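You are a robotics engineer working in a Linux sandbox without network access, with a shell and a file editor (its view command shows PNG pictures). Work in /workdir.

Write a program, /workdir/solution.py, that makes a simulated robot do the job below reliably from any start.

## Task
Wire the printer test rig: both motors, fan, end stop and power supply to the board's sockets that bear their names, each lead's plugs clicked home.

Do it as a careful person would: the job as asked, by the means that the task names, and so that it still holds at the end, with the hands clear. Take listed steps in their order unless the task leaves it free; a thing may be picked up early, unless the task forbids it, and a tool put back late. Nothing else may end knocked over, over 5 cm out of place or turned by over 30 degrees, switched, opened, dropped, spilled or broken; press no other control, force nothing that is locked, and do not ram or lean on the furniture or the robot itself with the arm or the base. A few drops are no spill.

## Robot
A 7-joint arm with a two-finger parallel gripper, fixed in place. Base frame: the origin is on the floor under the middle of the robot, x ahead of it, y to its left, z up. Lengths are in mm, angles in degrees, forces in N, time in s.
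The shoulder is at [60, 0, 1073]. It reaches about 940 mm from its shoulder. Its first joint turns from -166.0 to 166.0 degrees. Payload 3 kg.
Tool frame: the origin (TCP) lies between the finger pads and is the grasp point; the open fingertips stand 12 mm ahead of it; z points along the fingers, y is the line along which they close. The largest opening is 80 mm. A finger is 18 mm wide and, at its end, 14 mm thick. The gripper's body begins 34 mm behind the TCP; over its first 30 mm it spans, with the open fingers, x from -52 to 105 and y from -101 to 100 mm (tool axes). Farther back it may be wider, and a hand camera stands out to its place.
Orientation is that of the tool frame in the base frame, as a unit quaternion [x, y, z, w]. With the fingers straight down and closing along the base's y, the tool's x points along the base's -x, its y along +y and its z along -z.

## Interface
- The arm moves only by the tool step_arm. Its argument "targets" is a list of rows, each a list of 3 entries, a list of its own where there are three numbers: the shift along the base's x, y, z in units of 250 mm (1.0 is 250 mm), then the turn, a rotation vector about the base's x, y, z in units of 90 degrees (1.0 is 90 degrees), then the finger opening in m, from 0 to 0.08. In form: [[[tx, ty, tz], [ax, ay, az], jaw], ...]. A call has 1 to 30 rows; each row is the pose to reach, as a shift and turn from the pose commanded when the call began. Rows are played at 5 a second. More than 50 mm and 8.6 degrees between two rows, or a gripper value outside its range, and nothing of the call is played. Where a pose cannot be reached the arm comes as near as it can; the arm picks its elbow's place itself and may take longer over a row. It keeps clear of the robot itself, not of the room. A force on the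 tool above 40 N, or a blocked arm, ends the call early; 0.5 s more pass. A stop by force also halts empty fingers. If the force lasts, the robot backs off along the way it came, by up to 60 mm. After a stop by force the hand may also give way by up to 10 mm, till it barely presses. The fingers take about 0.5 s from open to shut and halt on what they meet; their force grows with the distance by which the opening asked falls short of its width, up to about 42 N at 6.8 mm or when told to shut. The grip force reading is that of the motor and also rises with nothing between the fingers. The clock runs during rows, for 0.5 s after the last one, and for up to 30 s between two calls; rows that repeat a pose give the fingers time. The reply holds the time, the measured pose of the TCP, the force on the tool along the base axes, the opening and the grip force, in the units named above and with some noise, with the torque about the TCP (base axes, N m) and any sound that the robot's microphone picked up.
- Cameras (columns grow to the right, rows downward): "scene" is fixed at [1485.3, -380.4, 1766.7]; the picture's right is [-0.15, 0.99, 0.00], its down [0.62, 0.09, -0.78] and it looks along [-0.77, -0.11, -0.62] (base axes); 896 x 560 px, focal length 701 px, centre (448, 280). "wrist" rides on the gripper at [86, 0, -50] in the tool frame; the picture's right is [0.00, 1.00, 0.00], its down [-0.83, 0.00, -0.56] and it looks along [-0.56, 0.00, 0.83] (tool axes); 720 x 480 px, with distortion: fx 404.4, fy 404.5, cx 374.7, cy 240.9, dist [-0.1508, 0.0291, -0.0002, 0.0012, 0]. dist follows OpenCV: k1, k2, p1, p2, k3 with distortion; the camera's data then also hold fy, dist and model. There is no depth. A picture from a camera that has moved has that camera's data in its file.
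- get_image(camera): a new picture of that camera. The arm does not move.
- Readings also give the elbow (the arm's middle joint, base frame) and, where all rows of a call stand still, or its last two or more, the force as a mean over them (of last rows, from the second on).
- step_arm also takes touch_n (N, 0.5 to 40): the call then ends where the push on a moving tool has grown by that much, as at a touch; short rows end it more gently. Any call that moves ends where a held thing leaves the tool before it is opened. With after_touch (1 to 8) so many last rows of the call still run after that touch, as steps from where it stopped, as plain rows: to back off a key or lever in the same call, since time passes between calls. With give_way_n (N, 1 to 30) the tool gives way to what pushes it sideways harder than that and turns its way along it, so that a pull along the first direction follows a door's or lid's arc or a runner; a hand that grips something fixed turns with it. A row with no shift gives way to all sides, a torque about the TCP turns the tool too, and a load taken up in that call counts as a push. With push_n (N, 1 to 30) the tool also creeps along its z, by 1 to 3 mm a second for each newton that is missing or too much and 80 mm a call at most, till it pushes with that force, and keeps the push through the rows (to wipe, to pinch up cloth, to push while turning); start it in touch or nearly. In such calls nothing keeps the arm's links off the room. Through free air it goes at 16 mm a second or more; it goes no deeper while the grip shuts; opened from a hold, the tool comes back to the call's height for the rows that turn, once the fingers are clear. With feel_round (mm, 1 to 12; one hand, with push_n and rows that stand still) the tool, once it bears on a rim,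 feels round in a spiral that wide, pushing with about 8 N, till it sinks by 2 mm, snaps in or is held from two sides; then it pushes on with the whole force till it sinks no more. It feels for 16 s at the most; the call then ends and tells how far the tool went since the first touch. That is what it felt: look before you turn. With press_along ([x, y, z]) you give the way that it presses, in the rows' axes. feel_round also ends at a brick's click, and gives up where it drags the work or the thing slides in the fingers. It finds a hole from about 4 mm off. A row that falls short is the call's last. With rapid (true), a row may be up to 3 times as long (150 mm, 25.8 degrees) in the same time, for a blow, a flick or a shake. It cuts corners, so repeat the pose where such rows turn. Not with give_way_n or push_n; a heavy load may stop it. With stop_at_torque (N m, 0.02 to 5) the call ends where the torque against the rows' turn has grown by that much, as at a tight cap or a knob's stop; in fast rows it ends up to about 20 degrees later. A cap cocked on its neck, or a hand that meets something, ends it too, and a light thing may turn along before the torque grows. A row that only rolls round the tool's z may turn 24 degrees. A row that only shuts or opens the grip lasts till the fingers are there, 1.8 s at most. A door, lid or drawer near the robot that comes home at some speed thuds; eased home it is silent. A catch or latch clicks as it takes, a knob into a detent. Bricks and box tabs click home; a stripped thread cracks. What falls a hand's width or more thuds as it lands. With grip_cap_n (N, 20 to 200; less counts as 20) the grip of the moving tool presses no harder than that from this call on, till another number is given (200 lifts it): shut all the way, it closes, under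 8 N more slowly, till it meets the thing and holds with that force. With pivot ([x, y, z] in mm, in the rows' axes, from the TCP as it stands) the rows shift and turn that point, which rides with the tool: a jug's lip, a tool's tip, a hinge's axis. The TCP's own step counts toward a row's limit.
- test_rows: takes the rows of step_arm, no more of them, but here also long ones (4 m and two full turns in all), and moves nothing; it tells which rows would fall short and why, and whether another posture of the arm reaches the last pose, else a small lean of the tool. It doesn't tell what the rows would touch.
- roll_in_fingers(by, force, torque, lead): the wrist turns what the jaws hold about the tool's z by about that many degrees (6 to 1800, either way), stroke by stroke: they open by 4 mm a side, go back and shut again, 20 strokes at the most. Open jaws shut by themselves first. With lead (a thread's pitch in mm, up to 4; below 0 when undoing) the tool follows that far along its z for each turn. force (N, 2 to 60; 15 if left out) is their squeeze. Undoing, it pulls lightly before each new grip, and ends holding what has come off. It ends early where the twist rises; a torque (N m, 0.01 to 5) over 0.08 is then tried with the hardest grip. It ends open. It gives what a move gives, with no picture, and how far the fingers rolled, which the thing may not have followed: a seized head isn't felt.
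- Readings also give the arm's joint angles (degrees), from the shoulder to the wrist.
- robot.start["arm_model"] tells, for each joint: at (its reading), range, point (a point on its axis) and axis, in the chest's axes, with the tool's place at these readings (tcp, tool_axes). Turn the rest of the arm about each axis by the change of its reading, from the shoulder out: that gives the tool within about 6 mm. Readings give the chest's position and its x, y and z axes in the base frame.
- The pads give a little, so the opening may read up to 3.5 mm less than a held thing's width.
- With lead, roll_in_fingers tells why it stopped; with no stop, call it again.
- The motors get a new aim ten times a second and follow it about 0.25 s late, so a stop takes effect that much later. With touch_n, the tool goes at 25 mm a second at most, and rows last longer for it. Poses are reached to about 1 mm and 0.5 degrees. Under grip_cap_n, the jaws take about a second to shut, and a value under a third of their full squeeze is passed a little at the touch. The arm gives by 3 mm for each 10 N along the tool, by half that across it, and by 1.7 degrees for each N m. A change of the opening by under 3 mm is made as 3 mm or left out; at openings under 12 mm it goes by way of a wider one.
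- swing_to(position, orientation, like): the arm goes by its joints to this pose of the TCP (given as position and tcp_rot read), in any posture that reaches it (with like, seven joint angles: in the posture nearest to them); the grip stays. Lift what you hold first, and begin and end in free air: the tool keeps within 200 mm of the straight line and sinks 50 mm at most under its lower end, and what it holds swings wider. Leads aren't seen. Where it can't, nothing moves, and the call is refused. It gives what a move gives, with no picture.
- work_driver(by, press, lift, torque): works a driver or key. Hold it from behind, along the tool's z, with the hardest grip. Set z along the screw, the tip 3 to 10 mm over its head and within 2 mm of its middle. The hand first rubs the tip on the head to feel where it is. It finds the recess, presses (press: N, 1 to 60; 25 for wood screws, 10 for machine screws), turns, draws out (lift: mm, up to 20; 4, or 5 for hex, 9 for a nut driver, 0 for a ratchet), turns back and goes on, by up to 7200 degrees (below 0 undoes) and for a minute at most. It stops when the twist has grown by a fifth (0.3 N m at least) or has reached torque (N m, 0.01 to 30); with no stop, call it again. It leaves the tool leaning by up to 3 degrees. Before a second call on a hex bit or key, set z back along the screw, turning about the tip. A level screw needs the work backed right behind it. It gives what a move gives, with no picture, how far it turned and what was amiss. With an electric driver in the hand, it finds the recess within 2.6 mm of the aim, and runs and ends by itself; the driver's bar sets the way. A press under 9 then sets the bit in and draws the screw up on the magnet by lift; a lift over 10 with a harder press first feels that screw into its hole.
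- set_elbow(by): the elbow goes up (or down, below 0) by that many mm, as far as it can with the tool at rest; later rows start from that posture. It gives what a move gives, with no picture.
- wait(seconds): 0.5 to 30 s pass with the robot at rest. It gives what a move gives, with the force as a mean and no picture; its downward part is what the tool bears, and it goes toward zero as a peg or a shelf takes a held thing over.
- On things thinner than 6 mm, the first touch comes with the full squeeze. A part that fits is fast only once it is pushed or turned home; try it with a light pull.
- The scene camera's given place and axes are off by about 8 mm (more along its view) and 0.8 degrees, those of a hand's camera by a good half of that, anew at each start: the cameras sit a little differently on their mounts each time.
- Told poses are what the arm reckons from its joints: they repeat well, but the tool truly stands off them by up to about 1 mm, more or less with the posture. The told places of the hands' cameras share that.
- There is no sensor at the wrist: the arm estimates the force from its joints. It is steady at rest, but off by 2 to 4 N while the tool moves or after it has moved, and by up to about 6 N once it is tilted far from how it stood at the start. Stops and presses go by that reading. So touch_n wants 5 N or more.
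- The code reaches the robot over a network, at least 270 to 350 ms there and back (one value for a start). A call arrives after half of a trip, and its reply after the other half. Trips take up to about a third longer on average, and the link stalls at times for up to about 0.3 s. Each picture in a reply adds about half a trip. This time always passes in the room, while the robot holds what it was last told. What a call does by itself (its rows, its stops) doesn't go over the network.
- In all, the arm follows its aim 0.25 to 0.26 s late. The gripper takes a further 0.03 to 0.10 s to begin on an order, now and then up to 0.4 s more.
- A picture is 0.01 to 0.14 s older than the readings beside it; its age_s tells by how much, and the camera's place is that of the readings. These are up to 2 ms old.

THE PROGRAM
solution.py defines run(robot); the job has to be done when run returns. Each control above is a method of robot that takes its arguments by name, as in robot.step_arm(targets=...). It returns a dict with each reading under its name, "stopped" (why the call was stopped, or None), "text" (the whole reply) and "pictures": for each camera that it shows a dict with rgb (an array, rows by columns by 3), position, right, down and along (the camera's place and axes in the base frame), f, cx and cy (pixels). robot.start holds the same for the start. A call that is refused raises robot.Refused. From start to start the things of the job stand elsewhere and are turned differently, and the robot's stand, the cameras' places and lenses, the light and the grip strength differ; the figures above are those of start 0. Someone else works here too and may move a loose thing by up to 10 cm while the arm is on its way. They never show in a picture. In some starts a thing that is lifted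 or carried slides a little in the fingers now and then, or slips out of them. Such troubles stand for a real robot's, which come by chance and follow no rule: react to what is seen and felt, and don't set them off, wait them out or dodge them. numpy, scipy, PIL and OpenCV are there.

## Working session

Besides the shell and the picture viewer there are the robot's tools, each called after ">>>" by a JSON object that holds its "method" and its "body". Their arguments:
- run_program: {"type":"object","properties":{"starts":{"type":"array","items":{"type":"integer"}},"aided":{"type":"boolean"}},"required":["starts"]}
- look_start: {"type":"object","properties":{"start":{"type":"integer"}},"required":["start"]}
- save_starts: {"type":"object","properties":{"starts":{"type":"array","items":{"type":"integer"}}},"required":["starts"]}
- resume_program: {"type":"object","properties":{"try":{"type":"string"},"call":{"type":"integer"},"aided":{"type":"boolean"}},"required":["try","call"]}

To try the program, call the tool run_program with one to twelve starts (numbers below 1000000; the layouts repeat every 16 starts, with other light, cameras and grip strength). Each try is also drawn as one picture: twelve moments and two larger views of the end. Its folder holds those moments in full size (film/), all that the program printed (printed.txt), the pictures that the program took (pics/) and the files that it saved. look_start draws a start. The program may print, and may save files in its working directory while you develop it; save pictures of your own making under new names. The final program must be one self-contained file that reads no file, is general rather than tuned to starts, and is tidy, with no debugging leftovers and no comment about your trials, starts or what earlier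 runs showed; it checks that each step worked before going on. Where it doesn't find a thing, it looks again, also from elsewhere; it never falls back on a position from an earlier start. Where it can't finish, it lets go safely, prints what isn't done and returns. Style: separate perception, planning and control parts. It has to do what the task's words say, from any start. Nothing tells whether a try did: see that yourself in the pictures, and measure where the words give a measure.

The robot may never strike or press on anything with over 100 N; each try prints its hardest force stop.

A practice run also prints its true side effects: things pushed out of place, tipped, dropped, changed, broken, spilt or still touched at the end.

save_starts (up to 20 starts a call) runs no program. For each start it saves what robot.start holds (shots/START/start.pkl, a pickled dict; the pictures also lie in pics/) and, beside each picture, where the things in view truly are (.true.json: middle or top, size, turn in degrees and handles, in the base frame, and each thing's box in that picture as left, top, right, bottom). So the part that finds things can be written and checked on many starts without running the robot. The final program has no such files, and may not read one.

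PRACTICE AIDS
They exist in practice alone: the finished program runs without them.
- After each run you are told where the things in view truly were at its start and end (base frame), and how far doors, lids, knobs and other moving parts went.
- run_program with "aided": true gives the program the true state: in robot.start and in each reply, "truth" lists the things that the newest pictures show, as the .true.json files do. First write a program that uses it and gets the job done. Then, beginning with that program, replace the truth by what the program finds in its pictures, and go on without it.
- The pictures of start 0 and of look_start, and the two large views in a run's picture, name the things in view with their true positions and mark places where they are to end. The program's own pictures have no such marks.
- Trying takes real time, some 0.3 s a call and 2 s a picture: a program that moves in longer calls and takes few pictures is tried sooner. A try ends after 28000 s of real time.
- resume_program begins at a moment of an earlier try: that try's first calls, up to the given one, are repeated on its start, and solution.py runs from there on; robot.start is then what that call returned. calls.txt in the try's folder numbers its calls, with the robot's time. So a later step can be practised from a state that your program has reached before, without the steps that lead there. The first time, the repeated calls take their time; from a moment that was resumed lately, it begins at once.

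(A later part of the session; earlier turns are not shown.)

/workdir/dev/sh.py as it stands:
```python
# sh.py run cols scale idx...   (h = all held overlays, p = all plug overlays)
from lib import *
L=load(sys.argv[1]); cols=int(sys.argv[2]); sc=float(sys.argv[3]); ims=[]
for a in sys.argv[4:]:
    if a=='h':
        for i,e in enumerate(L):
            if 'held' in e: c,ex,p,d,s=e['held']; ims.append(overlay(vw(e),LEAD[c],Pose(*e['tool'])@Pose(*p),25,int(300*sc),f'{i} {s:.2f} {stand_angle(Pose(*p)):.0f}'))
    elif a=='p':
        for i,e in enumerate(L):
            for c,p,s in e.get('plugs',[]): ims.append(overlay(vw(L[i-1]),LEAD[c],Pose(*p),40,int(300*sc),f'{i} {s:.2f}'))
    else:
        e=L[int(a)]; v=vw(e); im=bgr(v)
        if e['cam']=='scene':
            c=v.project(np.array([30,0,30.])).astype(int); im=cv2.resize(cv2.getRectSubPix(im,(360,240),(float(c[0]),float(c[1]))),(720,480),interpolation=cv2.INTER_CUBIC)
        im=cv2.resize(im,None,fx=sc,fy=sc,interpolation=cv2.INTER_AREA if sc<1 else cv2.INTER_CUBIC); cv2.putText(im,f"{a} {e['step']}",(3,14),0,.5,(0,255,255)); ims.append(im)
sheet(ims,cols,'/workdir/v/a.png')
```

```bash
cd /workdir; cat src/a_model.py src/b3_held.py
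```

```text
"""Wire the printer test rig: five leads, each from a socket of the board to the part of that name.

The plugs lie flat and the sockets face up.  So each plug is picked from above, stood up between the
finger pads by drawing its nose along an upright face of the rig, measured in the hand and pushed home.

Lengths are in mm and angles in degrees.  Once the rig is found, everything is in the rig's frame: the
origin on the bench under the board's middle socket, x towards the motors, y along the row, z up.
"""
import itertools
import re
from collections import Counter, namedtuple

import cv2
import numpy as np
from scipy.optimize import least_squares
from scipy.spatial import KDTree
from scipy.spatial.transform import Rotation

# ======================================================================================================
# Geometry
# ======================================================================================================

X, Y, Z = np.eye(3)
norm = np.linalg.norm


def turn(axis, degrees):
    return Rotation.from_rotvec(np.asarray(axis, float) * degrees, degrees=True).as_matrix()


def turn_vector(matrix):
    return Rotation.from_matrix(matrix).as_rotvec(degrees=True)


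def heading(v):
    return np.degrees(np.arctan2(v[1], v[0]))


def wrap(angle, middle=0.0):
    return (angle - middle + 180) % 360 - 180 + middle


class Pose:
    """A rigid placement: turn R, then shift p."""

    def __init__(self, R=np.eye(3), p=(0, 0, 0)):
        self.R, self.p = np.asarray(R, float), np.asarray(p, float)

    @staticmethod
    def of(six):
        return Pose(turn(six[3:6], 1), six[:3])

    def __call__(self, points):
        return np.asarray(points, float) @ self.R.T + self.p

    def __matmul__(self, other):
        return Pose(self.R @ other.R, self(other.p))

    def __add__(self, shift):
        return Pose(self.R, self.p + shift)

    @property
    def inv(self):
        return Pose(self.R.T, -self.R.T @ self.p)


DOWN = np.diag([-1.0, 1.0, -1.0])


def hand_turn(yaw, lean=0.0, roll=0.0):
    """Fingers down; a positive lean tips the hand over to its camera's side."""
    return turn(Z, yaw) @ turn(Y, -lean) @ turn(X, roll) @ DOWN


def hand_angles(R):
    yaw, pitch, roll = Rotation.from_matrix(R @ DOWN).as_euler('ZYX', degrees=True)
    return np.array([yaw, -pitch, roll])


def box(x0, x1, y0, y1, z0, z1):
    return np.array([[x0, y0, z0], [x1, y1, z1]], float)


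def corners(block):
    return np.array(list(itertools.product(*block.T)))


def skin(block, step):
    """Points all over the surface of a box."""
    axes = [np.linspace(lo, hi, int(np.ceil((hi - lo) / step)) + 1) for lo, hi in block.T]
    grid = np.stack(np.meshgrid(*axes), -1).reshape(-1, 3)
    return grid[((grid == block[0]) | (grid == block[1])).any(1)]


def box_distance(points, block):
    """Signed distance of points from a box."""
    d = np.maximum(block[0] - points, points - block[1])
    return norm(np.maximum(d, 0), axis=-1) + np.minimum(d.max(-1), 0)


# ======================================================================================================
# What the things are like
# ======================================================================================================

Socket = namedtuple('Socket', 'top height mouth colour')
Lead = namedtuple('Lead', 'name colour nose board device')

SOCKETS = {
    'board X MOTOR': Socket((0, -66, 25.2), 10.6, (6, 14), 'white'),
    'board END STOP': Socket((0, -33, 25.2), 10.6, (7, 10), 'white'),
    'board FAN': Socket((0, 0, 25.2), 10.6, (6, 7), 'red'),
    'board Y MOTOR': Socket((0, 33, 25.2), 10.6, (6, 14), 'white'),
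    'board POWER': Socket((0, 66, 25.2), 10.6, (8, 12), 'yellow'),
    'END STOP': Socket((-0.8, -128, 24), 13, (7, 10), 'white'),
    'FAN': Socket((63.2, -104, 24), 15, (6, 7), 'red'),
    'Y MOTOR': Socket((83, -38, 60), 9, (6, 14), 'white'),
    'X MOTOR': Socket((83, 42, 60), 9, (6, 14), 'white'),
    'POWER SUPPLY': Socket((19.2, 133, 50), 9, (8, 12), 'yellow'),
}
# In this order no cord comes to lie over a socket that is still to be filled.
LEADS = [
    Lead('Y motor lead', 'green', (13, 5), 'board Y MOTOR', 'Y MOTOR'),
    Lead('fan lead', 'red', (6, 5), 'board FAN', 'FAN'),
    Lead('power lead', 'yellow', (11, 7), 'board POWER', 'POWER SUPPLY'),
    Lead('X motor lead', 'blue', (13, 5), 'board X MOTOR', 'X MOTOR'),
    Lead('end stop lead', 'white', (9, 6), 'board END STOP', 'END STOP'),
]
CORD_LENGTH = 240

PARTS = {
    'plate': box(-37.5, 132.5, -170, 170, 0, 9),
    'board': box(-35, 40, -85, 85, 0, 14.6),
    'heat sinks': box(22, 36, -76, 76, 0, 22),
    'switch board': box(-10, 10, -161, -110, 0, 11),
    'switch': box(-7, 12, -161, -146, 0, 19),
    'fan': box(79, 120, -146, -105, 0, 19),
    'right motor': box(72, 117, -59, -17, 0, 51),
    'left motor': box(72, 117, 21, 63, 0, 51),
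    'supply': box(-5, 123, 102, 164, 0, 41),
}
PARTS.update({name: box(s.top[0] - 8, s.top[0] + 8, s.top[1] - 9.5, s.top[1] + 9.5, 0, s.top[2])
              for name, s in SOCKETS.items()})
LABELS = [box(-27, -14, -157, -101, 0, 9.2), box(-27, -14, 102, 164, 0, 9.2), box(55, 69, -150, -117, 0, 9.2),
          box(54, 68, -67, -9, 0, 9.2), box(54, 68, 13, 71, 0, 9.2)]
BENCH = box(-2000, 2000, -2000, 2000, -100, 0)
BEHIND_RIG = [box(175, 500, -200, 420, 0, 40), box(175, 500, -25, 75, 0, 100)]

# A plug's frame: the origin in the body's front face, x across its width, z along the nose.
PLUG_BODY = box(-8, 8, -5.5, 5.5, -20, 0)
PLUG_RELIEF = box(-3, 3, -3, 3, -26, -20)
PLUG_MIDDLE = np.array([0, 0, -10.0])
NOSE_LENGTH = 7


def nose_box(lead):
    w, t = lead.nose
    return box(-w / 2, w / 2, -t / 2, t / 2, 0, NOSE_LENGTH)


def seated(socket, flip=1):
    """The pose of a plug that is home in that socket."""
    return Pose(np.array([[0, flip, 0], [flip, 0, 0], [0, 0, -1]]), SOCKETS[socket].top)


# The arm: the lengths between its joints, the angle that the forearm's offset makes, the last joint's middle.
UPPER_ARM, FOREARM, WRIST_OFFSET, HAND_LENGTH = 326.6, 392.8, 88, 207
FOREARM_OFFSET, TWIST_MIDDLE = 12.1, -45

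# The hand, in the tool frame.
PAD = box(-9, 9, 0, 14, -11, 12)
HAND_BLOCKS = [box(-19, 19, -101, 101, -100, -35), box(-52, -19, -18, 18, -88, -50),
               box(-45, 48, -45, 45, -200, -110)]
CAMERA_OUTLINE = np.array([[103, -56], [115, -76], [94, -90], [30, -103], [77, -71], [103, -56]], float)
CAMERA_AT, CAMERA_ALONG = np.array([86, 0, -50.0]), np.array([-0.56, 0, 0.83])


def stand_angle(held):
    """By how much the nose of a plug with that pose in the tool frame points off the fingers, camera-wards."""
    return np.degrees(np.arctan2(held.R[0, 2], held.R[2, 2]))


def pad_patch(held):
    """Middle and area of the patch where the pads cover a plug with that pose in the tool frame."""
    x, z = np.meshgrid(np.arange(-8.5, 9), np.arange(-10.5, 12))
    patch = np.c_[x.ravel(), np.zeros(x.size), z.ravel()]
    patch = patch[box_distance(held.inv(patch + [0, held(PLUG_MIDDLE)[1], 0]), PLUG_BODY) <= 0]
    return (patch.mean(0) if len(patch) else np.zeros(3)), len(patch)


def finger_blocks(opening):
    blocks = []
    for block in (PAD, box(-9, 9, 0, 20, -18, -11), box(-10, 10, 0, 26, -35, -18)):
        near = block + [0, opening / 2, 0]
        blocks += [near, np.sort(near * [1, -1, 1], axis=0)]
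    return blocks


# ---- a plug between the pads

def slipped(held, x, y, z, degrees):
    """A held plug after a shift and a turn about its middle."""
    R = turn(Y, degrees)
    middle = held(PLUG_MIDDLE)
    return Pose(R, middle + [x, y, z] - R @ middle) @ held


def can_be_held(held):
    return pad_patch(held)[1] > 35 and -130 < stand_angle(held) < 130


Outline = namedtuple('Outline', 'points normals radii worth any_colour')


class HeldPlug:
    """Fits a plug's outline to the edges in a view of the hand; a state is a slip from the expected pose."""

    def __init__(self, view, lead, expected, width, doubt):
        self.view, self.model, self.expected, self.width = view, PlugModel(lead), expected, width
        self.doubt = np.array([doubt[0], 2, doubt[0], doubt[1]])
        self.slopes = {}
        for sigma in (1.6, 0.8):
            soft = cv2.GaussianBlur(np.sqrt(view.rgb + 8), (0, 0), sigma)
            self.slopes[sigma] = [cv2.Sobel(soft, cv2.CV_32F, *order) * sigma / 8 for order in ((1, 0), (0, 1))]
        hue = cv2.GaussianBlur(view.rgb + 6, (0, 0), 0.8)
        hue /= hue.sum(2, keepdims=True)
        own = np.median(view.sample(hue, view.tool(expected(skin(box(-4, 4, -1, 1, -14, -6), 2)))), 0)
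        self.alike = np.float32(ramp(norm(hue - own, axis=2), 0.04 + 0.5 * norm(own - 1 / 3), 0.015 + 0.2 * norm(own - 1 / 3)))

    def edge_strength(self, sigma, pixels, outline):
        """How clearly the plug ends at those pixels; the last but one axis runs along the outline."""
        right, down = (self.view.read(slope, pixels) for slope in self.slopes[sigma])
        inside = np.maximum(self.view.read(self.alike, pixels - 2.5 * sigma * outline.normals), outline.any_colour)
        return norm(right * outline.normals[:, :1] + down * outline.normals[:, 1:], axis=-1) * (0.25 + 0.75 * inside)

    def outline(self, held):
        """The edges of the silhouette and of the body's nearest face: tool-frame points, outward in the picture."""
        view = self.view
        pieces = list(held(self.model.cores[:3]))
        towards = held.R[:, :2].T @ (CAMERA_AT - held.p) * abs(held.R[1, 1::-1])
        side = np.argmax(abs(towards))
        pieces.append(pieces[0][self.model.cores[0][:, side] * towards[side] > 0])
        radii = self.model.radii[[0, 1, 2, 0]]
        shapes, scale = [view.project(view.tool(piece)) for piece in pieces], view.scale(view.tool(held.p))
        rows = []
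        for k, (piece, shape) in enumerate(zip(pieces, shapes)):
            order = cv2.convexHull(np.float32(shape), returnPoints=False)[:, 0]
            for i, j in zip(order, np.roll(order, -1)):
                edge = shape[j] - shape[i]
                if norm(edge) < 3 or (k == 3 and abs(edge[1]) > abs(edge[0])):
                    continue
                count = int(norm(edge) / 3) + 1
                along = (np.arange(count)[:, None] + 0.5) / count
                normal = edge[::-1] * [1, -1] / norm(edge)
                pixels = shape[i] + along * edge + normal * radii[k] * scale
                bare = pixels[:, 1] < view.size[1] - 6
                for m in {0, 1, 2} - {k} if k < 3 else ():
                    bare &= outline_distance(pixels, shapes[m]) > (radii[m] + 0.5) * scale
                rows += [(*point, *normal, radii[k], k) for point in (piece[i] + along * (piece[j] - piece[i]))[bare]]
        points, normals, radii, piece = np.split(np.array(rows), [3, 5, 6], axis=1)
        middle, half = held(PLUG_MIDDLE)[1], self.width / 2 - radii[:, 0]
        pinched = (piece[:, 0] == 0) & (abs(normals[:, 0]) > 0.7) & (abs(points[:, 0]) < 10) & (points[:, 2] < 12.5)
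        points[pinched, 1] = np.clip(points[:, 1], middle - half, middle + half)[pinched]
        return Outline(points, normals, radii, np.where(pinched, 0.3, 1.0), (piece[:, 0] == 2) | (normals[:, 1] > 0.7))

    def shown(self, points, outline):
        local = self.view.pose.inv(self.view.tool(points))
        return self.view.pixels_of(local) + outline.normals * outline.radii * self.view.focal[0] / local[..., 2:]

    def unlikeliness(self, states):
        return np.log1p(((states / self.doubt) ** 2).sum(-1))

    def search(self):
        """The best states on a coarse grid, one for each of three ranges of the angle."""
        view = self.view
        shifts = np.stack(np.meshgrid(np.arange(-8, 8.1, 1.0), (-1, 0, 1), np.arange(-8.25, 8.3, 0.75)), -1).reshape(-1, 1, 3)
        inside = np.concatenate([skin(box(-5, 5, -3, 3, -17, -3), 5), skin(box(-1, 1, -1, 1, 1, 5), 2)])
        best = []
        for degrees in np.arange(-35, 36, 5):
            held = slipped(self.expected, 0, 0, 0, degrees)
            outline = self.outline(held)
            strength = self.edge_strength(1.6, self.shown(outline.points + shifts, outline), outline)
            states = np.c_[shifts[:, 0], np.full(len(shifts), degrees)]
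            score = np.average(strength / (strength + 0.35), 1, outline.worth) - 0.012 * self.unlikeliness(states)
            score += 0.25 * view.sample(self.alike, view.tool(held(inside) + shifts)).mean(1)
            best.append((score.max(), *states[np.argmax(score)]))
        return [np.array(max(best[k:k + 5])[1:]) for k in (0, 5, 10)]

    def refine(self, state):
        """The state near that one whose outline lies on edges, and the share that does, less where its colour goes on."""
        for reach in (5, 4, 3, 2):
            steps = np.arange(-reach, reach + 0.01, 0.2)[:, None]
            held = slipped(self.expected, *state)
            outline = self.outline(held)
            pixels = self.shown(outline.points, outline)
            strength = self.edge_strength(0.8, pixels + steps[:, None] * outline.normals, outline)
            peak = np.argmax(strength * (1 - 0.25 * (steps / reach) ** 2), 0)
            height = strength[peak, np.arange(len(peak))]
            weight = outline.worth * (abs(steps[peak, 0]) < reach - 0.1) * height / (height + 0.3)
            edges, own = pixels + steps[peak] * outline.normals, held.inv(outline.points)

            def misses(s):
                off = ((self.shown(slipped(self.expected, *s)(own), outline) - edges) * outline.normals).sum(1)
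                return np.r_[off * weight, s / self.doubt * 0.5]

            fit = least_squares(misses, state, loss='soft_l1', f_scale=0.3, xtol=1e-3)
            state = fit.x
        share = np.average((abs(fit.fun[:-4]) < 0.7 * weight) & (height > 0.15), weights=outline.worth)
        beyond = self.view.read(self.alike, edges + 7 * outline.normals)
        return state, share - 0.25 * np.average(beyond, weights=1e-6 + (outline.worth > 0.5) * (outline.normals[:, 1] < 0.5))


def find_held(view, lead, expected, width, doubt):
    """The pose of the plug in the tool frame, which may be off the expected one by about doubt (mm, degrees)."""
    plug = HeldPlug(view, lead, expected, width, doubt)
    fits = [plug.refine(state) for state in [np.zeros(4)] + plug.search()]
    fits = [fit for fit in fits if can_be_held(slipped(expected, *fit[0]))] + [(np.zeros(4), 0.3)]
    state, score = max(fits, key=lambda fit: fit[1] - 0.04 * plug.unlikeliness(fit[0]))
    return Sighting(slipped(expected, *state), score)
```

```bash
cd /workdir; cat src/c_plan.py src/d_ctrl.py
```

```text
# ======================================================================================================
# Planning
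# ======================================================================================================

Grasp = namedtuple('Grasp', 'pose approach opening width held cost')
Wall = namedtuple('Wall', 'point height')
Posture = namedtuple('Posture', 'azimuth stretch bend twist')

STAND_ANGLES = (25, 21, 17, 13, 9, 5)           # between the fingers and a plug that has been stood up
READY = 11                                      # how far off that angle a plug still goes in with ease
STEEPEST = 105                                  # the greatest angle from which it can be stood up
OVERSHOOT = 2                                   # makes up for the pads' give while a plug is stood up
LEAST_HOOK = 3.2                                # how far at least its nose has to reach down behind the wall
LEAST_BEND = 16                                 # with a straighter wrist the arm's last joints wind up
MOST_CANT = (23, 33)                            # beyond it the pads jam on a plug's edges: across its width, its thickness
BODY_MARGIN = 3
APPROACH = 45                                   # the length of the straight way in to a grasp
PINCH_OPENING = 14                              # the fingers' opening round a cord
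HOPELESS = 20                                   # the cost of a grasp that only serves to move a plug
ON_SUPPLY = (95, 137, 41)
# Level places within a cord's length of each socket, where the lead's other plug can wait.
PARKING = {
    'board Y MOTOR': [ON_SUPPLY], 'Y MOTOR': [(58, -195, 0)],
    'board FAN': [ON_SUPPLY], 'FAN': [(60, -225, 0)],
    'board POWER': [(50, 195, 0), ON_SUPPLY], 'POWER SUPPLY': [(48, 230, 0)],
    'board X MOTOR': [(78, -225, 0), (15, -225, 0)], 'X MOTOR': [ON_SUPPLY],
    'board END STOP': [(58, -210, 0), (0, -205, 0)], 'END STOP': [(43, -245, 0)],
}
GRASP_ANGLES = np.array(list(itertools.product(range(0, 360, 10), (-30, -20, -10, 0, 8, 16, 24, 32), range(-24, 25, 8))))
GRASP_TURNS = np.array([hand_turn(*angles) for angles in GRASP_ANGLES])


def hand_body_points():
    grow = np.array([[-BODY_MARGIN], [BODY_MARGIN]])
    rim = np.concatenate([np.linspace(a, b, 8) for a, b in zip(CAMERA_OUTLINE, CAMERA_OUTLINE[1:])])
    camera = [np.c_[rim[:, 0] + 1, np.full(len(rim), y), rim[:, 1] + BODY_MARGIN] for y in (-15, -5, 5, 15)]
    return np.concatenate([skin(b + grow, step) for b, step in zip(HAND_BLOCKS, (9, 10, 25))] + camera)


HAND_BODY = hand_body_points()


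def hand_points(opening):
    return np.concatenate([skin(b, 4.6) for b in finger_blocks(opening)] + [HAND_BODY])


def plug_points(lead):
    return np.concatenate([skin(PLUG_BODY, 5), skin(nose_box(lead), 4)])


def upright(angle, across=0):
    """The best pose in the tool frame for a plug that is held across its width (0) or its thickness (1)."""
    R = turn(Y, angle) @ turn(Z, 0 if across else 90)
    return Pose(R, [-1, 0, 8] - R @ PLUG_MIDDLE)


def winding(pose, tether):
    """How far a cord has to go round the fingers from the held plug to the place where it is fast."""
    return 0.0 if tether is None else wrap(heading(tether - pose.p) - hand_angles(pose.R)[0])


def swivel(held, degrees):
    """A held plug after a small turn by a push on its nose: it turns about a point behind the pads' patch."""
    R = turn(Y, degrees)
    centre = pad_patch(held)[0] - Z * 3
    return Pose(R, centre - R @ centre) @ held


class Swing:
    """How the hand turns a held plug about its nose, which is hooked behind a wall that looks along y."""

    def __init__(self, lead, held, goal, wall, lean, margin):
        self.wall, self.turns, self.tips, self.plugs = wall, [], [], []
        nose = corners(nose_box(lead))[1::2]
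        tip = nose[np.argmax(held(nose) @ turn(Y, stand_angle(held)) @ X)]
        start, end = stand_angle(held), goal - OVERSHOOT
        self.depth = 6.0
        for angle in np.linspace(start, end, max(2, int((start - end) / 4) + 2)):
            R = hand_turn(90, np.interp(angle - end, (0, 50), (min(lean, end + 6), lean)))
            held = swivel(held, angle - stand_angle(held))
            self.turns.append(R)
            self.plugs.append(held)
            self.tips.append(held(tip) * [1, 0, 1])
            _, ahead, above = R @ (PAD[1] * [1, 0, 1] - self.tips[-1])
            self.depth = min(self.depth, wall.height - np.ptp(held(nose) @ R[2]), above - margin if ahead < 0.5 else np.inf)
        self.depth = max(self.depth, LEAST_HOOK)
        self.last = len(self.turns) - 1

    def pose(self, step, ahead=0):
        """The hand's pose that pushes the plug on by some steps, yet stays as low as the step that it is at."""
        k = min(step + ahead, self.last)
        R = self.turns[k]
        aside, down = R @ self.tips[k], R @ self.tips[step] + Z * self.depth
        return Pose(R, self.wall.point - [*aside[:2], down[2]])

    def step_at(self, pose):
        """How many steps the wall must have turned the plug with the hand at that pose."""
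        return max(0, int((pose(self.tips)[:, 1] < self.wall.point[1] + 0.4).sum()) - 1)


class Planner:
    """Knows what stands where and what the arm reaches; works out poses and ways for the hand."""

    def __init__(self, shoulder):
        self.shoulder = shoulder
        self.plugged = set()

    # ---- room and reach

    def clearance(self, points):
        """The least distance from the points to the bench, the rig and the plugs that are in."""
        blocks = [BENCH, *PARTS.values(), *BEHIND_RIG]
        for name in self.plugged:
            blocks += [box(-5.5, 5.5, -8, 8, 0, 20) + SOCKETS[name].top, box(-3, 3, -3, 3, 20, 29) + SOCKETS[name].top]
        points = points[points[:, 2] < 130]
        if not len(points):
            return 30.0
        low, high = points.min(0) - 30, points.max(0) + 30
        near = [b for b in blocks if (b[0] < high).all() and (b[1] > low).all()]
        return min([30.0] + [box_distance(points[points[:, 2] < b[1, 2] + 30], b).min(initial=30) for b in near])

    def yaw_middle(self, p):
        """The hand's yaw at which its last joint is in the middle of its range."""
        return heading(p - self.shoulder) - TWIST_MIDDLE

    def posture(self, pose):
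        """With the elbow up: the wrist's bearing and distance from the shoulder, its bend and the last joint."""
        along = pose.R[:, 2]
        flange = pose.p - HAND_LENGTH * along - self.shoulder
        forearm, first = flange, None
        for _ in range(4):
            outward = forearm - along * (forearm @ along)
            wrist = flange - WRIST_OFFSET * outward / norm(outward)
            stretch, azimuth = norm(wrist), heading(wrist)
            d = np.clip(stretch, 100, UPPER_ARM + FOREARM - 1)
            at_wrist = np.arccos((d * d + FOREARM ** 2 - UPPER_ARM ** 2) / (2 * d * FOREARM))
            slope = np.arcsin(wrist[2] / stretch) - at_wrist - np.radians(FOREARM_OFFSET)
            forearm = np.r_[wrist[:2] / norm(wrist[:2]) * np.cos(slope), np.sin(slope)]
            bend = np.degrees(np.arccos(forearm @ along))
            first = first or Posture(azimuth, stretch, 0.0, wrap(azimuth - hand_angles(pose.R)[0], TWIST_MIDDLE))
            if bend < 12 or forearm @ outward < 0:
                return first._replace(bend=bend * np.sign(forearm @ outward))
        twist = np.degrees(np.arctan2(outward @ pose.R[:, 1], -outward @ pose.R[:, 0]))
        return Posture(azimuth, stretch, bend, wrap(twist, TWIST_MIDDLE))

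    def strain(self, pose):
        """Under 0 where the arm takes the pose with ease, over 1 where it can't."""
        _, stretch, bend, twist = self.posture(pose)
        return max((stretch - 692) / 20, (250 - stretch) / 25, (LEAST_BEND - bend) / 30, (abs(twist - TWIST_MIDDLE) - 145) / 14)

    def eased(self, pose):
        """The pose, leaning as much more as the reach asks, or as much less as keeps the wrist bent."""
        across = turn(Z, heading(pose.p - self.shoulder)) @ Y
        leaning = [Pose(turn(across, -more) @ pose.R, pose.p) for more in sorted(range(-48, 41, 4), key=abs)]
        return next((pose for pose in leaning if self.strain(pose) <= 0), None) or min(leaning, key=self.strain)

    def level(self, pose):
        """The pose with the fingers as nearly straight down as the arm takes with ease."""
        return self.eased(Pose(hand_turn(hand_angles(pose.R)[0]), pose.p))

    def plain_joints(self, pose):
        """About the joint angles for that pose with the elbow up and the shoulder not wound."""
        azimuth, _, bend, twist = self.posture(pose)
        return [azimuth, 0, 0, 110, 0, bend, twist]

    def plug_angle(self, socket):
        """The stand angle with which a plug is best brought to that socket; it may turn out steeper."""
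        def cost(angle):
            home = seated(socket) @ upright(angle).inv
            return max(0.0, self.strain(Pose(hand_turn(0, angle), home.p))) + (not self.insertions(upright(angle - READY), socket))

        return min(STAND_ANGLES, key=cost)

    def between(self, a, b, mm=45.0, degrees=8.0):
        """Poses from a (not included) to b, which keep the last joint within its range."""
        ends = [hand_angles(pose.R) for pose in (a, b)]
        for angles, pose in zip(ends, (a, b)):
            angles[0] = wrap(angles[0], self.yaw_middle(pose.p - HAND_LENGTH * pose.R[:, 2]))
        change = ends[1] - ends[0]
        swing = np.hypot(abs(change[0]) + abs(change[2]), change[1])
        n = max(1, int(np.ceil(max(norm(b.p - a.p) / mm, swing / degrees))))
        return [Pose(hand_turn(*(ends[0] + change * k / n)), a.p + (b.p - a.p) * k / n) for k in range(1, n + 1)]

    def way(self, start, goal, points, least=0.0, margin=8.0):
        """Waypoints up, across and down, no higher than it takes to keep the points clear."""
        for z in np.arange(max(least, min(start.p[2], goal.p[2])), 300, 10):
            a, b = (pose + Z * max(0, z - pose.p[2]) for pose in (start, goal))
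            if all(self.clearance(pose(points)) >= margin for pose in self.between(a, b, 15, 10)):
                return [a, b, goal]
        return [start, goal]

    def view(self, target, distance, yaw=0.0, lean=0.0):
        """The hand's pose that has the target in the middle of its picture; it leans as its reach asks."""
        turns = [hand_turn(yaw, lean + more) for more in sorted(range(-30, 41, 5), key=abs)]
        poses = [Pose(R, np.asarray(target, float) - R @ (CAMERA_AT + distance * CAMERA_ALONG)) for R in turns]
        return min(poses, key=lambda pose: max(0.0, self.strain(pose)))

    def tether(self, lead):
        """Where the lead's cord is fast, if one of its plugs is in."""
        for name in (lead.board, lead.device):
            if name in self.plugged:
                return seated(name)([0, 0, PLUG_RELIEF[0, 2]])
        return None

    # ---- picking

    def grasp(self, plug, others, socket, missed):
        """The best way to pick that plug for that socket, or None; it shuns other leads' points and missed grasps."""
        best_angle = self.plug_angle(socket)
        narrow = 4.0 if self.insertions(upright(best_angle, 1), socket) else HOPELESS
        choices = []
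        for (_, lean, roll), R in zip(GRASP_ANGLES, turn(Z, heading(-plug.R[:, 2])) @ GRASP_TURNS):
            held = Pose(R.T @ plug.R)
            across = int(np.argmax(abs(held.R[1, :2])))
            skew = np.degrees(np.arccos(min(1.0, abs(held.R[1, across]))))
            angle = stand_angle(held)
            canted = np.degrees(np.arctan2(abs(held.R[1, 1 - across]), abs(held.R[1, across])))
            if skew > 38 or canted > MOST_CANT[across] or abs(angle) > 125:
                continue
            work = 1.5 + max(0, angle - 90) / 5 if best_angle < angle < STEEPEST else HOPELESS
            if abs(angle - best_angle) < READY:
                work = 0.0
            work += sum(4 for pose in missed if norm(pose.p - plug.p) < 25 and norm(pose.R - R) < 0.4)
            choices.append((work + (skew / 12) ** 2 + abs(lean) / 30 + abs(roll) / 10 + narrow * across, R, across, skew))
        best = None
        for cost, R, across, skew in sorted(choices, key=lambda choice: choice[0]):
            if best and cost >= best.cost:
                break
            width = 2 * PLUG_BODY[1, across]
            for spare, more in ((12, 0.0), (6, 1.0)):
                grasp = self.grasp_with(plug, R, width, width + spare + skew / 3, others)
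                if grasp and (not best or cost + more + grasp.cost < best.cost):
                    best = grasp._replace(cost=cost + more + grasp.cost)
        return best

    def grasp_with(self, plug, R, width, opening, others=np.zeros((0, 3))):
        """The deepest grasp with the hand so turned; its cost is that of its flaws."""
        angle = stand_angle(Pose(R.T @ plug.R))
        sideways = R @ turn(Y, angle - 90 * np.sign(angle)) @ Z
        pose = Pose(R, plug([0, 0, -13]) - R[:, 2] * 6.3)
        if self.strain(pose) > 1:
            return None
        hand = hand_points(opening)
        for _ in range(5):
            missing = 1.0 - self.clearance(pose(hand))
            if missing < 0.05:
                break
            pose = pose + R[:, 2] * -max(0.4, missing)
        held = self.squared(pose.inv @ plug)
        area = pad_patch(held)[1]
        if missing >= 0.05 or area < 80:
            return None
        for approach in (sideways, R[:, 2]):
            if min(self.clearance((pose + approach * -back)(hand)) for back in (8, 18, 30, APPROACH)) >= 0.9:
                between = box(-10, 10, -opening / 2 - 15, opening / 2 + 15, -25, 16)
                in_the_way = (box_distance(pose.inv(others), between) < 0).sum()
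                cost = max(0, 140 - area) / 12 + 2 * max(0, self.strain(pose)) + min(8, np.sqrt(in_the_way))
                return Grasp(pose, approach, opening, width, held, cost)
        return None

    def pinch(self, stretches, leads, ends):
        """The hand's pose that pinches one of those stretches of a cord, near one of its ends and clear of the leads' points."""
        hand, found = hand_points(PINCH_OPENING), []
        between = box(-11, 11, -PINCH_OPENING / 2 - 15, PINCH_OPENING / 2 + 15, -60, 14)
        for (middle, along), side in itertools.product(stretches, (1, -1)):
            pose = self.level(Pose(hand_turn(heading(along * side)), middle))
            pose = pose + pose.R[:, 2] * -3
            for _ in range(4):
                pose = pose + pose.R[:, 2] * min(0.0, self.clearance(pose(hand)))
            depth = PAD[1, 2] - pose.inv(middle)[2]
            if abs(along[2]) > 0.8 or depth < -1 or self.clearance(pose(hand)) < -0.3 or self.strain(pose) > 1:
                continue
            inside = leads[box_distance(pose.inv(leads), between) < 0]
            strays = (norm(np.cross(inside - middle, along), axis=1) > 5).sum()
            far = min([norm(middle - end) for end in ends], default=0)
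            cost = strays / 3 + far / 40 + max(0, 5 - depth) / 2 + 2 * max(0, self.strain(pose)) + abs(hand_angles(pose.R)[0]) / 180
            found.append((cost, pose))
        return min(found, key=lambda f: f[0])[1] if found else None

    def lay_down(self, points, held, spot, cord):
        """The hand's pose that has the held plug just over a spot: nearly lying, its tail to where its cord goes."""
        flat, yaw = float(np.clip(stand_angle(held) - 90, -30, 30)), heading(cord - spot)
        choices = sorted(itertools.product(range(-150, 151, 15), range(0, 61, 5)), key=lambda c: abs(c[0]) + 2 * c[1])
        poses = [Pose(hand_turn(yaw + aside, flat + more), spot) for aside, more in choices if flat + more <= 40]
        lowered = []
        for pose in sorted(poses, key=lambda pose: max(0.0, self.strain(pose)))[:40]:
            pose = pose + (Z * 25 - pose.R @ held(PLUG_MIDDLE))
            for _ in range(6):
                pose = pose + Z * (1.5 - self.clearance(pose(points)))
            lowered.append(pose)
            if pose(held(corners(PLUG_BODY)))[:, 2].min() < spot[2] + 9:
                return pose
        return min(lowered, key=lambda pose: pose.p[2])

    @staticmethod
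    def squared(held):
        """A plug's pose in the tool frame once the pads have closed on it."""
        across = int(np.argmax(abs(held.R[1, :2])))
        axis = held.R[:, across] * np.sign(held.R[1, across])
        R = Rotation.align_vectors([Y], [axis])[0].as_matrix() @ held.R
        return Pose(R, held(PLUG_MIDDLE) * [1, 0, 1] - R @ PLUG_MIDDLE)

    # ---- standing a plug up between the pads

    def walls(self):
        """Upright faces of the rig that look to the left, over which the hand leans with a well bent wrist."""
        for name, socket in SOCKETS.items():
            if name not in self.plugged:
                yield Wall(socket.top + Y * 9.5, socket.height)
        yield Wall(np.r_[56, PARTS['supply'][1, 1:]], 30)

    def swing(self, lead, held, socket, near, margin=2.2):
        """The best way to stand up a plug that is near that place for that socket, or None.

        The fingertips are to pass over the wall by the margin.
        """
        hand, goal, tether = hand_points(16), self.plug_angle(socket), self.tether(lead)
        found = []
        for wall, lean in itertools.product(self.walls(), (48, 42, 36, 31)):
            slant = stand_angle(held) - lean
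            if slant > 64 or (lean == 48 and slant < 48):
                continue
            swing = Swing(lead, held, goal, wall, lean, margin)
            start = swing.pose(0) + Y * 3
            poses = [start + Z * 15, swing.pose(swing.last)] + [swing.pose(k) for k in range(0, swing.last, 3)]
            wound = abs(winding(poses[1], tether))
            if tether is not None and norm((start.p - tether)[:2]) + wound / 4 > CORD_LENGTH - 55:
                continue
            strain = max(self.strain(pose) for pose in poses)
            poses += [swing.pose(k, 3) + Z * 1.5 for k in range(0, swing.last, 3)]
            if strain > 1 or min(map(self.clearance, [(start @ held)(skin(PLUG_BODY, 5))] + [pose(hand) for pose in poses])) < 0.7:
                continue
            detour = norm((wall.point - near)[:2]) + (0 if tether is None else norm((wall.point - SOCKETS[socket].top)[:2]))
            cost = detour / 70 + max(0, slant - 45) / 5 + 6 - swing.depth + 3 * max(0, strain) + max(0, wound - 150) / 10
            found.append((cost, swing))
        return min(found, key=lambda f: f[0])[1] if found else None

    def layings(self, lead):
        """The sockets that may take the lead's first plug, each with a place for the second one to wait."""
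        found, plugged = [], self.plugged
        for first, second in ((lead.board, lead.device), (lead.device, lead.board)):
            self.plugged = plugged - {second} | {first}
            if first == lead.board or self.swing(lead, upright(85) + [4, 0, -1.5], second, SOCKETS[first].top):
                found += [(first, np.array(spot, float)) for spot in PARKING[first]]
        self.plugged = plugged
        return found

    # ---- plugging in

    def insertions(self, held, socket, tether=None):
        """The hand's poses with the held plug home in the socket, the best first."""
        centred = held + Y * -held(PLUG_MIDDLE)[1]
        hand = hand_points(abs(held.R[1]) @ [16, 11, 0] + 3)
        found = []
        for flip in (1, -1):
            pose = seated(socket, flip) @ centred.inv
            room = min(self.clearance((pose + Z * up)(hand)) for up in (0, 15))
            if room > -0.7 and self.strain(pose) <= 1:
                cost = max(0, self.strain(pose)) + abs(hand_angles(pose.R)[0]) / 30 + abs(winding(pose, tether)) / 90
                found.append((cost, seated(socket, flip) @ held.inv))
        return [pose for _, pose in sorted(found, key=lambda f: f[0])]


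# ======================================================================================================
# Control
# ======================================================================================================

class Arm:
    """Moves the hand through poses that are given in the working frame."""

    def __init__(self, robot):
        self.robot = robot
        self.reply = robot.start
        self.frame = Pose()
        self.jaw = min(80.0, self.reply['width'])
        self.aim = self.pose
        self.sounds = Counter()
        self.hitch = None                       # why the last move ended early

    @property
    def pose(self):
        told = Pose(Rotation.from_quat(self.reply['tcp_rot']).as_matrix(), self.reply['position'])
        return self.frame.inv @ told

    @property
    def width(self):
        return self.reply['width']

    @property
    def grips(self):
        return self.width > 8 and self.width - self.jaw > 0.5 and self.reply['grip_force'] > 5

    @property
    def pinches(self):
        """Whether the shut fingers hold something as thin as a cord."""
        return self.jaw == 0 and 1.2 < self.width <= 8

    @property
    def force(self):
        return self.frame.R.T @ np.asarray(self.reply.get('mean force', self.reply['ft_force']), float)

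    def work_in(self, frame):
        self.aim = frame.inv @ self.frame @ self.aim
        self.frame = frame

    def row(self, pose):
        shift = self.frame.R @ (pose.p - self.aim.p) / 250
        swing = self.frame.R @ turn_vector(pose.R @ self.aim.R.T) / 90
        return [shift.tolist(), swing.tolist(), self.jaw / 1000]

    def note(self, reply):
        """Takes in the reply to a move; tells whether the move came to its end."""
        self.reply = reply
        self.sounds.update(re.findall('snap|pop', str(reply.get('heard', ''))))
        self.hitch = reply['stopped'] or ('a pose is out of reach' if 'out of reach' in reply['text'] else None)
        if self.hitch:
            self.aim = self.pose
        return not self.hitch

    def follow(self, poses, jaw=None, rest=0, **options):
        """Plays the poses as rows; tells whether they were all reached without a stop."""
        if jaw is not None:
            self.jaw = float(np.clip(jaw, 0, 80))
        poses = list(poses) or [self.aim]
        poses += poses[-1:] * rest
        while poses:
            n = 1
            while n < min(30, len(poses)) and norm(turn_vector(poses[n].R @ self.aim.R.T)) < 165:
                n += 1
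            if not self.note(self.robot.step_arm(targets=[self.row(pose) for pose in poses[:n]], **options)):
                return False
            self.aim, poses = poses[n - 1], poses[n:]
        return True

    def change_posture(self, joints):
        """Keeps the hand's pose and takes the posture that is nearest to those joint angles, if there is a way."""
        try:
            self.note(self.robot.swing_to(position=list(self.reply['position']), orientation=list(self.reply['tcp_rot']),
                                          like=[float(angle) for angle in joints]))
        except self.robot.Refused:
            pass
        self.aim = self.pose

    def picture(self, camera='wrist'):
        return self.robot.get_image(camera=camera)['pictures'][camera]
```

```bash
cd /workdir/dev; python3 sh.py 36.15 2 0.9 42 43 44 45; cat hook.py
```

```text
# ---------------- development hook
import pickle,time,traceback
np.set_printoptions(precision=1,suppress=True,linewidth=220)
DBG={}; LOG=[]; G={}; CL=None
def _truth(col=''):
    out=[]; F=G['job'].arm.frame
    for t in G.get('truth') or []:
        if t['name'].endswith('plug') and t['name'].startswith(col):
            y=np.radians(t['yaw']); ti=np.radians(t['tilt']); a=np.array([np.sin(y)*np.sin(ti),-np.cos(y)*np.sin(ti),-np.cos(ti)])
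            out.append((F.inv(np.array(t['centre'])+[0,0,.3])-F.R.T@a*.5,F.R.T@a,t))
    return out
def _now(): return f"[{G['n']}|{G['job'].arm.reply['time_s']:.0f}]"
class _R:
    def __init__(s,r): s.r=r; s.start=r.start
    def __getattr__(s,k):
        f=getattr(s.r,k)
        if k=='Refused': return f
        def g(**kw):
            try: r=f(**kw)
            except s.r.Refused as e: print('   REFUSED',k,str(e)[:200]); raise
            G['n']+=1
            if k=='get_image':
                G['truth']=r.get('truth'); j=G.get('job'); p=dict(r['pictures'][kw['camera']])
                p['rgb']=cv2.imencode('.png',p['rgb'])[1]
                LOG.append(dict(pic=p,cam=kw['camera'],n=G['n'],step=G.get('step'),truth=G['truth'],tool=(j.arm.pose.R,j.arm.pose.p),width=j.arm.width,frame=(j.arm.frame.R,j.arm.frame.p),mount=(j.mount.R,j.mount.p),gains=j.gains,plugged=set(j.plan.plugged)))
            elif k in('step_arm','swing_to','set_elbow'):
                a=G['job'].arm; P=a.frame.inv(r['position']); st=r['stopped'] or ('SHORT' if 'out of reach' in r['text'] else None); h=r.get('heard')
                print(G['n'],G.get('step'),round(r['time_s'],1),len(kw['targets']) if k=='step_arm' else (k,np.round(kw.get('like',0))),kw.get('touch_n',''),P,hand_angles(a.frame.R.T@Rotation.from_quat(r['tcp_rot']).as_matrix()),'F',a.frame.R.T@np.array(r.get('mean force',r['ft_force'])),r['width'],r['grip_force'],np.round(r['joint angles']),'|',re.sub(r'(?m)^(time_s|position|tcp_rot|ft_force|moment|width|grip_force|joint angles|elbow|chest \w+|mean force|joints allow[^:]*):.*$','',r['text']).replace('\n',' ').strip()[:300],file=CL,flush=True)
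                if st or (h and 'snap' not in str(h)) or G.get('push') and 'mean force' in r:
                    print(f"     [{G['n']}]",P,'F',a.frame.R.T@np.array(r.get('mean force',r['ft_force'])),'w',r['width'],r['grip_force'],(st or '')[:70],h or '')
            return r
        return g
def _wrap(cls,name,after=None):
    f=getattr(cls,name) if cls else globals()[name]
    def g(*a,**k):
        old=G.get('step')
        if cls is Job and name!='measure':
            G['step']=name+' '+a[0].lead.colour+' '+' '.join(x for x in a[1:] if isinstance(x,str)); print(_now(),G['step'])
        try: r=f(*a,**k)
        finally: G['step']=old
        if after: after(r,*a,**k)
        return r
    if cls: setattr(cls,name,g)
    else: globals()[name]=g
def _P(p): return (p.R,p.p)
def _plugs(r,views,lead,*a):
    r=[Sighting(p,G['sc'].get(id(p),0)) for p in r]
    LOG[-1].setdefault('plugs',[]).extend((lead.colour,_P(s.pose),s.score) for s in r)
    for s in r:
        m=s.pose(PLUG_MIDDLE); t=min(_truth(lead.colour),key=lambda t:norm(t[0]-m),default=None)
        print(f"   #{len(LOG)-1} plug",m,'dir',round(heading(s.pose.R[:,2])),'dip',round(-np.degrees(np.arcsin(s.pose.R[2,2]))),'roll',round(np.degrees(np.arctan2(abs(s.pose.R[2,0]),abs(s.pose.R[2,1])))),f'sc {s.score:.2f}',*(('err',m-t[0],round(np.degrees(np.arccos(min(1,t[1]@s.pose.R[:,2]))))) if t else ()))
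    if not r: print(f"   #{len(LOG)-1} none; truth",[t[0] for t in _truth(lead.colour)])
def _beta(tool,t,held):
    out=[]
    for a in (t[1],t[1]*[-1,-1,1]):
        a=tool.R.T@a; a=a*np.sign(a@[.7,0,.7]); out.append(round(np.degrees(np.arctan2(a[0],a[2]))))
    return out
def _held(r,view,lead,exp,width,doubt): G['fits'].append((exp,r))
def _grasp(g,pl,plug,others,*a):
    print('   grasp',*((hand_angles(g.pose.R),g.pose.p,'open',round(g.opening),'w',g.width,'cost',round(g.cost,1),'others',len(others)) if g else (None,)))
def _walls(r,*a):
    if (G.get('step') or '').startswith('stand'): print('   wall',r and (r.wall.point.round().tolist(),round(hand_angles(r.turns[0])[1]),float(round(r.depth,1)),r.last)); G['sw']=[]
_sa=Swing.step_at
def _sa2(s,p):
    k=_sa(s,p); a=G['job'].arm; G.setdefault('sw',[]).append(f"{k}/{p.p[1]-a.aim.p[1]:.0f}/{a.force[1]:.0f}"); return k
Swing.step_at=_sa2
_me=Job.measure
def _me2(j,*a):
    if G.get('sw'): print('   swing',*G.pop('sw'))
    G['fits']=[]; v=_me(j,*a); m=j.held(PLUG_MIDDLE); LOG[-1]['tool']=_P(v.tool); ex,sc,d=G['fits'][0][0],[f[1].score for f in G['fits'] if f[1].pose is j.held][0],a[0]
    LOG[-1]['held']=(j.lead.colour,_P(ex),_P(j.held),d,sc); t=min(_truth(j.lead.colour),key=lambda t:norm(t[0]-v.tool.p),default=None)
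    print(f"   #{len(LOG)-1} held",m[::2],round(stand_angle(j.held)),'sc',*[f'{f[1].score:.2f}'+(f'@{stand_angle(f[1].pose):.0f}' if len(G['fits'])>1 else '') for f in G['fits']],f'w {j.arm.width:.0f} exp',ex(PLUG_MIDDLE)[::2],round(stand_angle(ex)),*(('true',v.tool.inv(t[0])[::2],_beta(v.tool,t,j.held)) if t else ()))
    return v
Job.measure=_me2
_tr=Job.travel
def _tr2(j,*a,**k):
    _tr(j,*a,**k)
    if k.get('rest')==5 and HANG:
        v=j.view(); print(f"   #{len(LOG)-1} hanging",[t[0]-j.arm.pose.p for t in _truth(j.lead.colour) if norm(t[0]-j.arm.pose.p)>30],hand_angles(j.arm.pose.R))
_wrap(None,'crossing',lambda r,*a: r is None or print('   crossing',r)); _wrap(Planner,'pinch',lambda r,p,s,l,e: print('   pinch',len(s),len(l),r and (r.p,hand_angles(r.R))))
G['sc']={}; _wrap(None,'fit_plug',lambda r,*a:G['sc'].__setitem__(id(r.pose),r.score))
_wrap(None,'find_hanging',lambda r,v,l,e: print(f'   #{len(LOG)-1} hanging',r-e))
_cp=Arm.change_posture
def _cp2(a,j): o=np.round(a.reply['joint angles']); _cp(a,j); print('   posture',o,'->',np.round(a.reply['joint angles']))
Arm.change_posture=_cp2
_init=Job.__init__
def _i(s,r): G['job']=s; _init(s,r)
Job.__init__=_i
for _n in ('pick','stand_up','insert','put_down','unplug','check','shed','pinch_cord','lay_out'):
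    if hasattr(Job,_n): _wrap(Job,_n)
_wrap(Job,'find_rig',lambda r,j:print('   rig',j.arm.frame.p,round(heading(j.arm.frame.R[:,0]),2),'mount',j.mount.p,np.round(turn_vector(j.mount.R),2).tolist(),np.round(j.gains,2).tolist()))
_wrap(None,'socket_state',lambda r,v,l,s: r=='filled' or print('   state',s,r)); _wrap(None,'find_plugs',_plugs); _wrap(None,'find_held',_held); _wrap(Planner,'grasp',_grasp); _wrap(Planner,'swing',_walls)
def _take(r,j,*a): print('   took w',j.arm.width,'f',j.arm.reply['grip_force'],'off',j.arm.pose.p-a[0].p)
_wrap(None,'find_mouth',lambda r,v,n,*a: print('   mouth',None if r is None else r-SOCKETS[n].top) if (G.get('step') or '').startswith('insert') else None)
_fm=Job.feel_mouth; _sd=Job.set_down; _pu=Job.push
def _sd2(j,h): _sd(j,h); G.setdefault('zs',[]).append(round(float(j.arm.pose.p[2]-h.p[2]),1))
def _fm2(j,h):
    G['zs']=[]; r=_fm(j,h); print('   probes',G['zs'],'->',None if r is None else r.p[:2]-h.p[:2],'hand',hand_angles(h.R)); return r
def _pu2(j,h):
    G['push']=0; G['zs']=[]; out=[]; n=j.arm.note
    def n2(r): x=n(r); out.append(f"{(j.arm.pose@j.held)(Z*7)[2]-(h@j.held)(Z*7)[2]:.1f}/{j.arm.force[2]:.0f}"); return x
    j.arm.note=n2
    try: r=_pu(j,h)
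    finally: del j.arm.note
    print('   push',*out,r,'grip',j.arm.reply['grip_force']); return r
Job.feel_mouth=_fm2; Job.set_down=_sd2; Job.push=_pu2
_t=Job.take
def _t2(j,*a):
    try: _t(j,*a)
    finally: _take(0,j,*a)
Job.take=_t2
_lg=Job.let_go
class Enough(Exception): pass
def _lg2(j):
    G['setbacks']=G.get('setbacks',0)+1
    if G['setbacks']>MAXSET: raise Enough()
    _lg(j)
Job.let_go=_lg2; MAXSET=6
_run=run
def run(robot):
    global CL
    G['n']=0; t=time.process_time(); CL=open('calls.log','w')
    try: _run(_R(robot))
    except Exception: traceback.print_exc(limit=-2)
    finally:
        _R(robot).get_image(camera='scene')
        pickle.dump(LOG,open('log.pkl','wb')); print('cpu',round(time.process_time()-t),'\n'+'.'*DOTS)
DOTS=4000
def resumed(robot,run,idx,colour):
    robot.start.setdefault('pictures',{})['wrist']=robot.r.get_image(camera='wrist')['pictures']['wrist']
    if 'arm_model' not in robot.start: robot.start['arm_model']=pickle.load(open('/workdir/shots/1/start.pkl','rb'))['arm_model']
    job=Job(robot); e=pickle.load(open(f'/workdir/runs/{run}/log.pkl','rb'))[idx]
    job.work_in(Pose(*e['frame'])); job.mount=Pose(*e['mount']); job.gains=e['gains']; job.plan.plugged=set(e['plugged'])
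    job.lead=next(l for l in LEADS if l.colour==colour)
    if 'held' in e: job.held=Pose(*e['held'][2]); job.arm.jaw=0
    return job
```

View /workdir/dev/v/a.png

```text
The path /workdir/dev/v/a.png does not exist. Please provide a valid path.
```

```bash
cd /workdir/dev; cat sh.py; ls -la v | head; ls ../v 2>/dev/null | head
```

```text
# sh.py run cols scale idx...   (h = all held overlays, p = all plug overlays)
from lib import *
L=load(sys.argv[1]); cols=int(sys.argv[2]); sc=float(sys.argv[3]); ims=[]
for a in sys.argv[4:]:
    if a=='h':
        for i,e in enumerate(L):
            if 'held' in e: c,ex,p,d,s=e['held']; ims.append(overlay(vw(e),LEAD[c],Pose(*e['tool'])@Pose(*p),25,int(300*sc),f'{i} {s:.2f} {stand_angle(Pose(*p)):.0f}'))
    elif a=='p':
        for i,e in enumerate(L):
            for c,p,s in e.get('plugs',[]): ims.append(overlay(vw(L[i-1]),LEAD[c],Pose(*p),40,int(300*sc),f'{i} {s:.2f}'))
    else:
        e=L[int(a)]; v=vw(e); im=bgr(v)
        if e['cam']=='scene':
            c=v.project(np.array([30,0,30.])).astype(int); im=cv2.resize(cv2.getRectSubPix(im,(360,240),(float(c[0]),float(c[1]))),(720,480),interpolation=cv2.INTER_CUBIC)
        im=cv2.resize(im,None,fx=sc,fy=sc,interpolation=cv2.INTER_AREA if sc<1 else cv2.INTER_CUBIC); cv2.putText(im,f"{a} {e['step']}",(3,14),0,.5,(0,255,255)); ims.append(im)
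sheet(ims,cols,'/workdir/v/a.png')
a.png
a1.png
b.png
b1.png
c1.png
c2.png
scene0.png
scene1.png
scene2.png
scene3.pngls: cannot access 'v': No such file or directory
```

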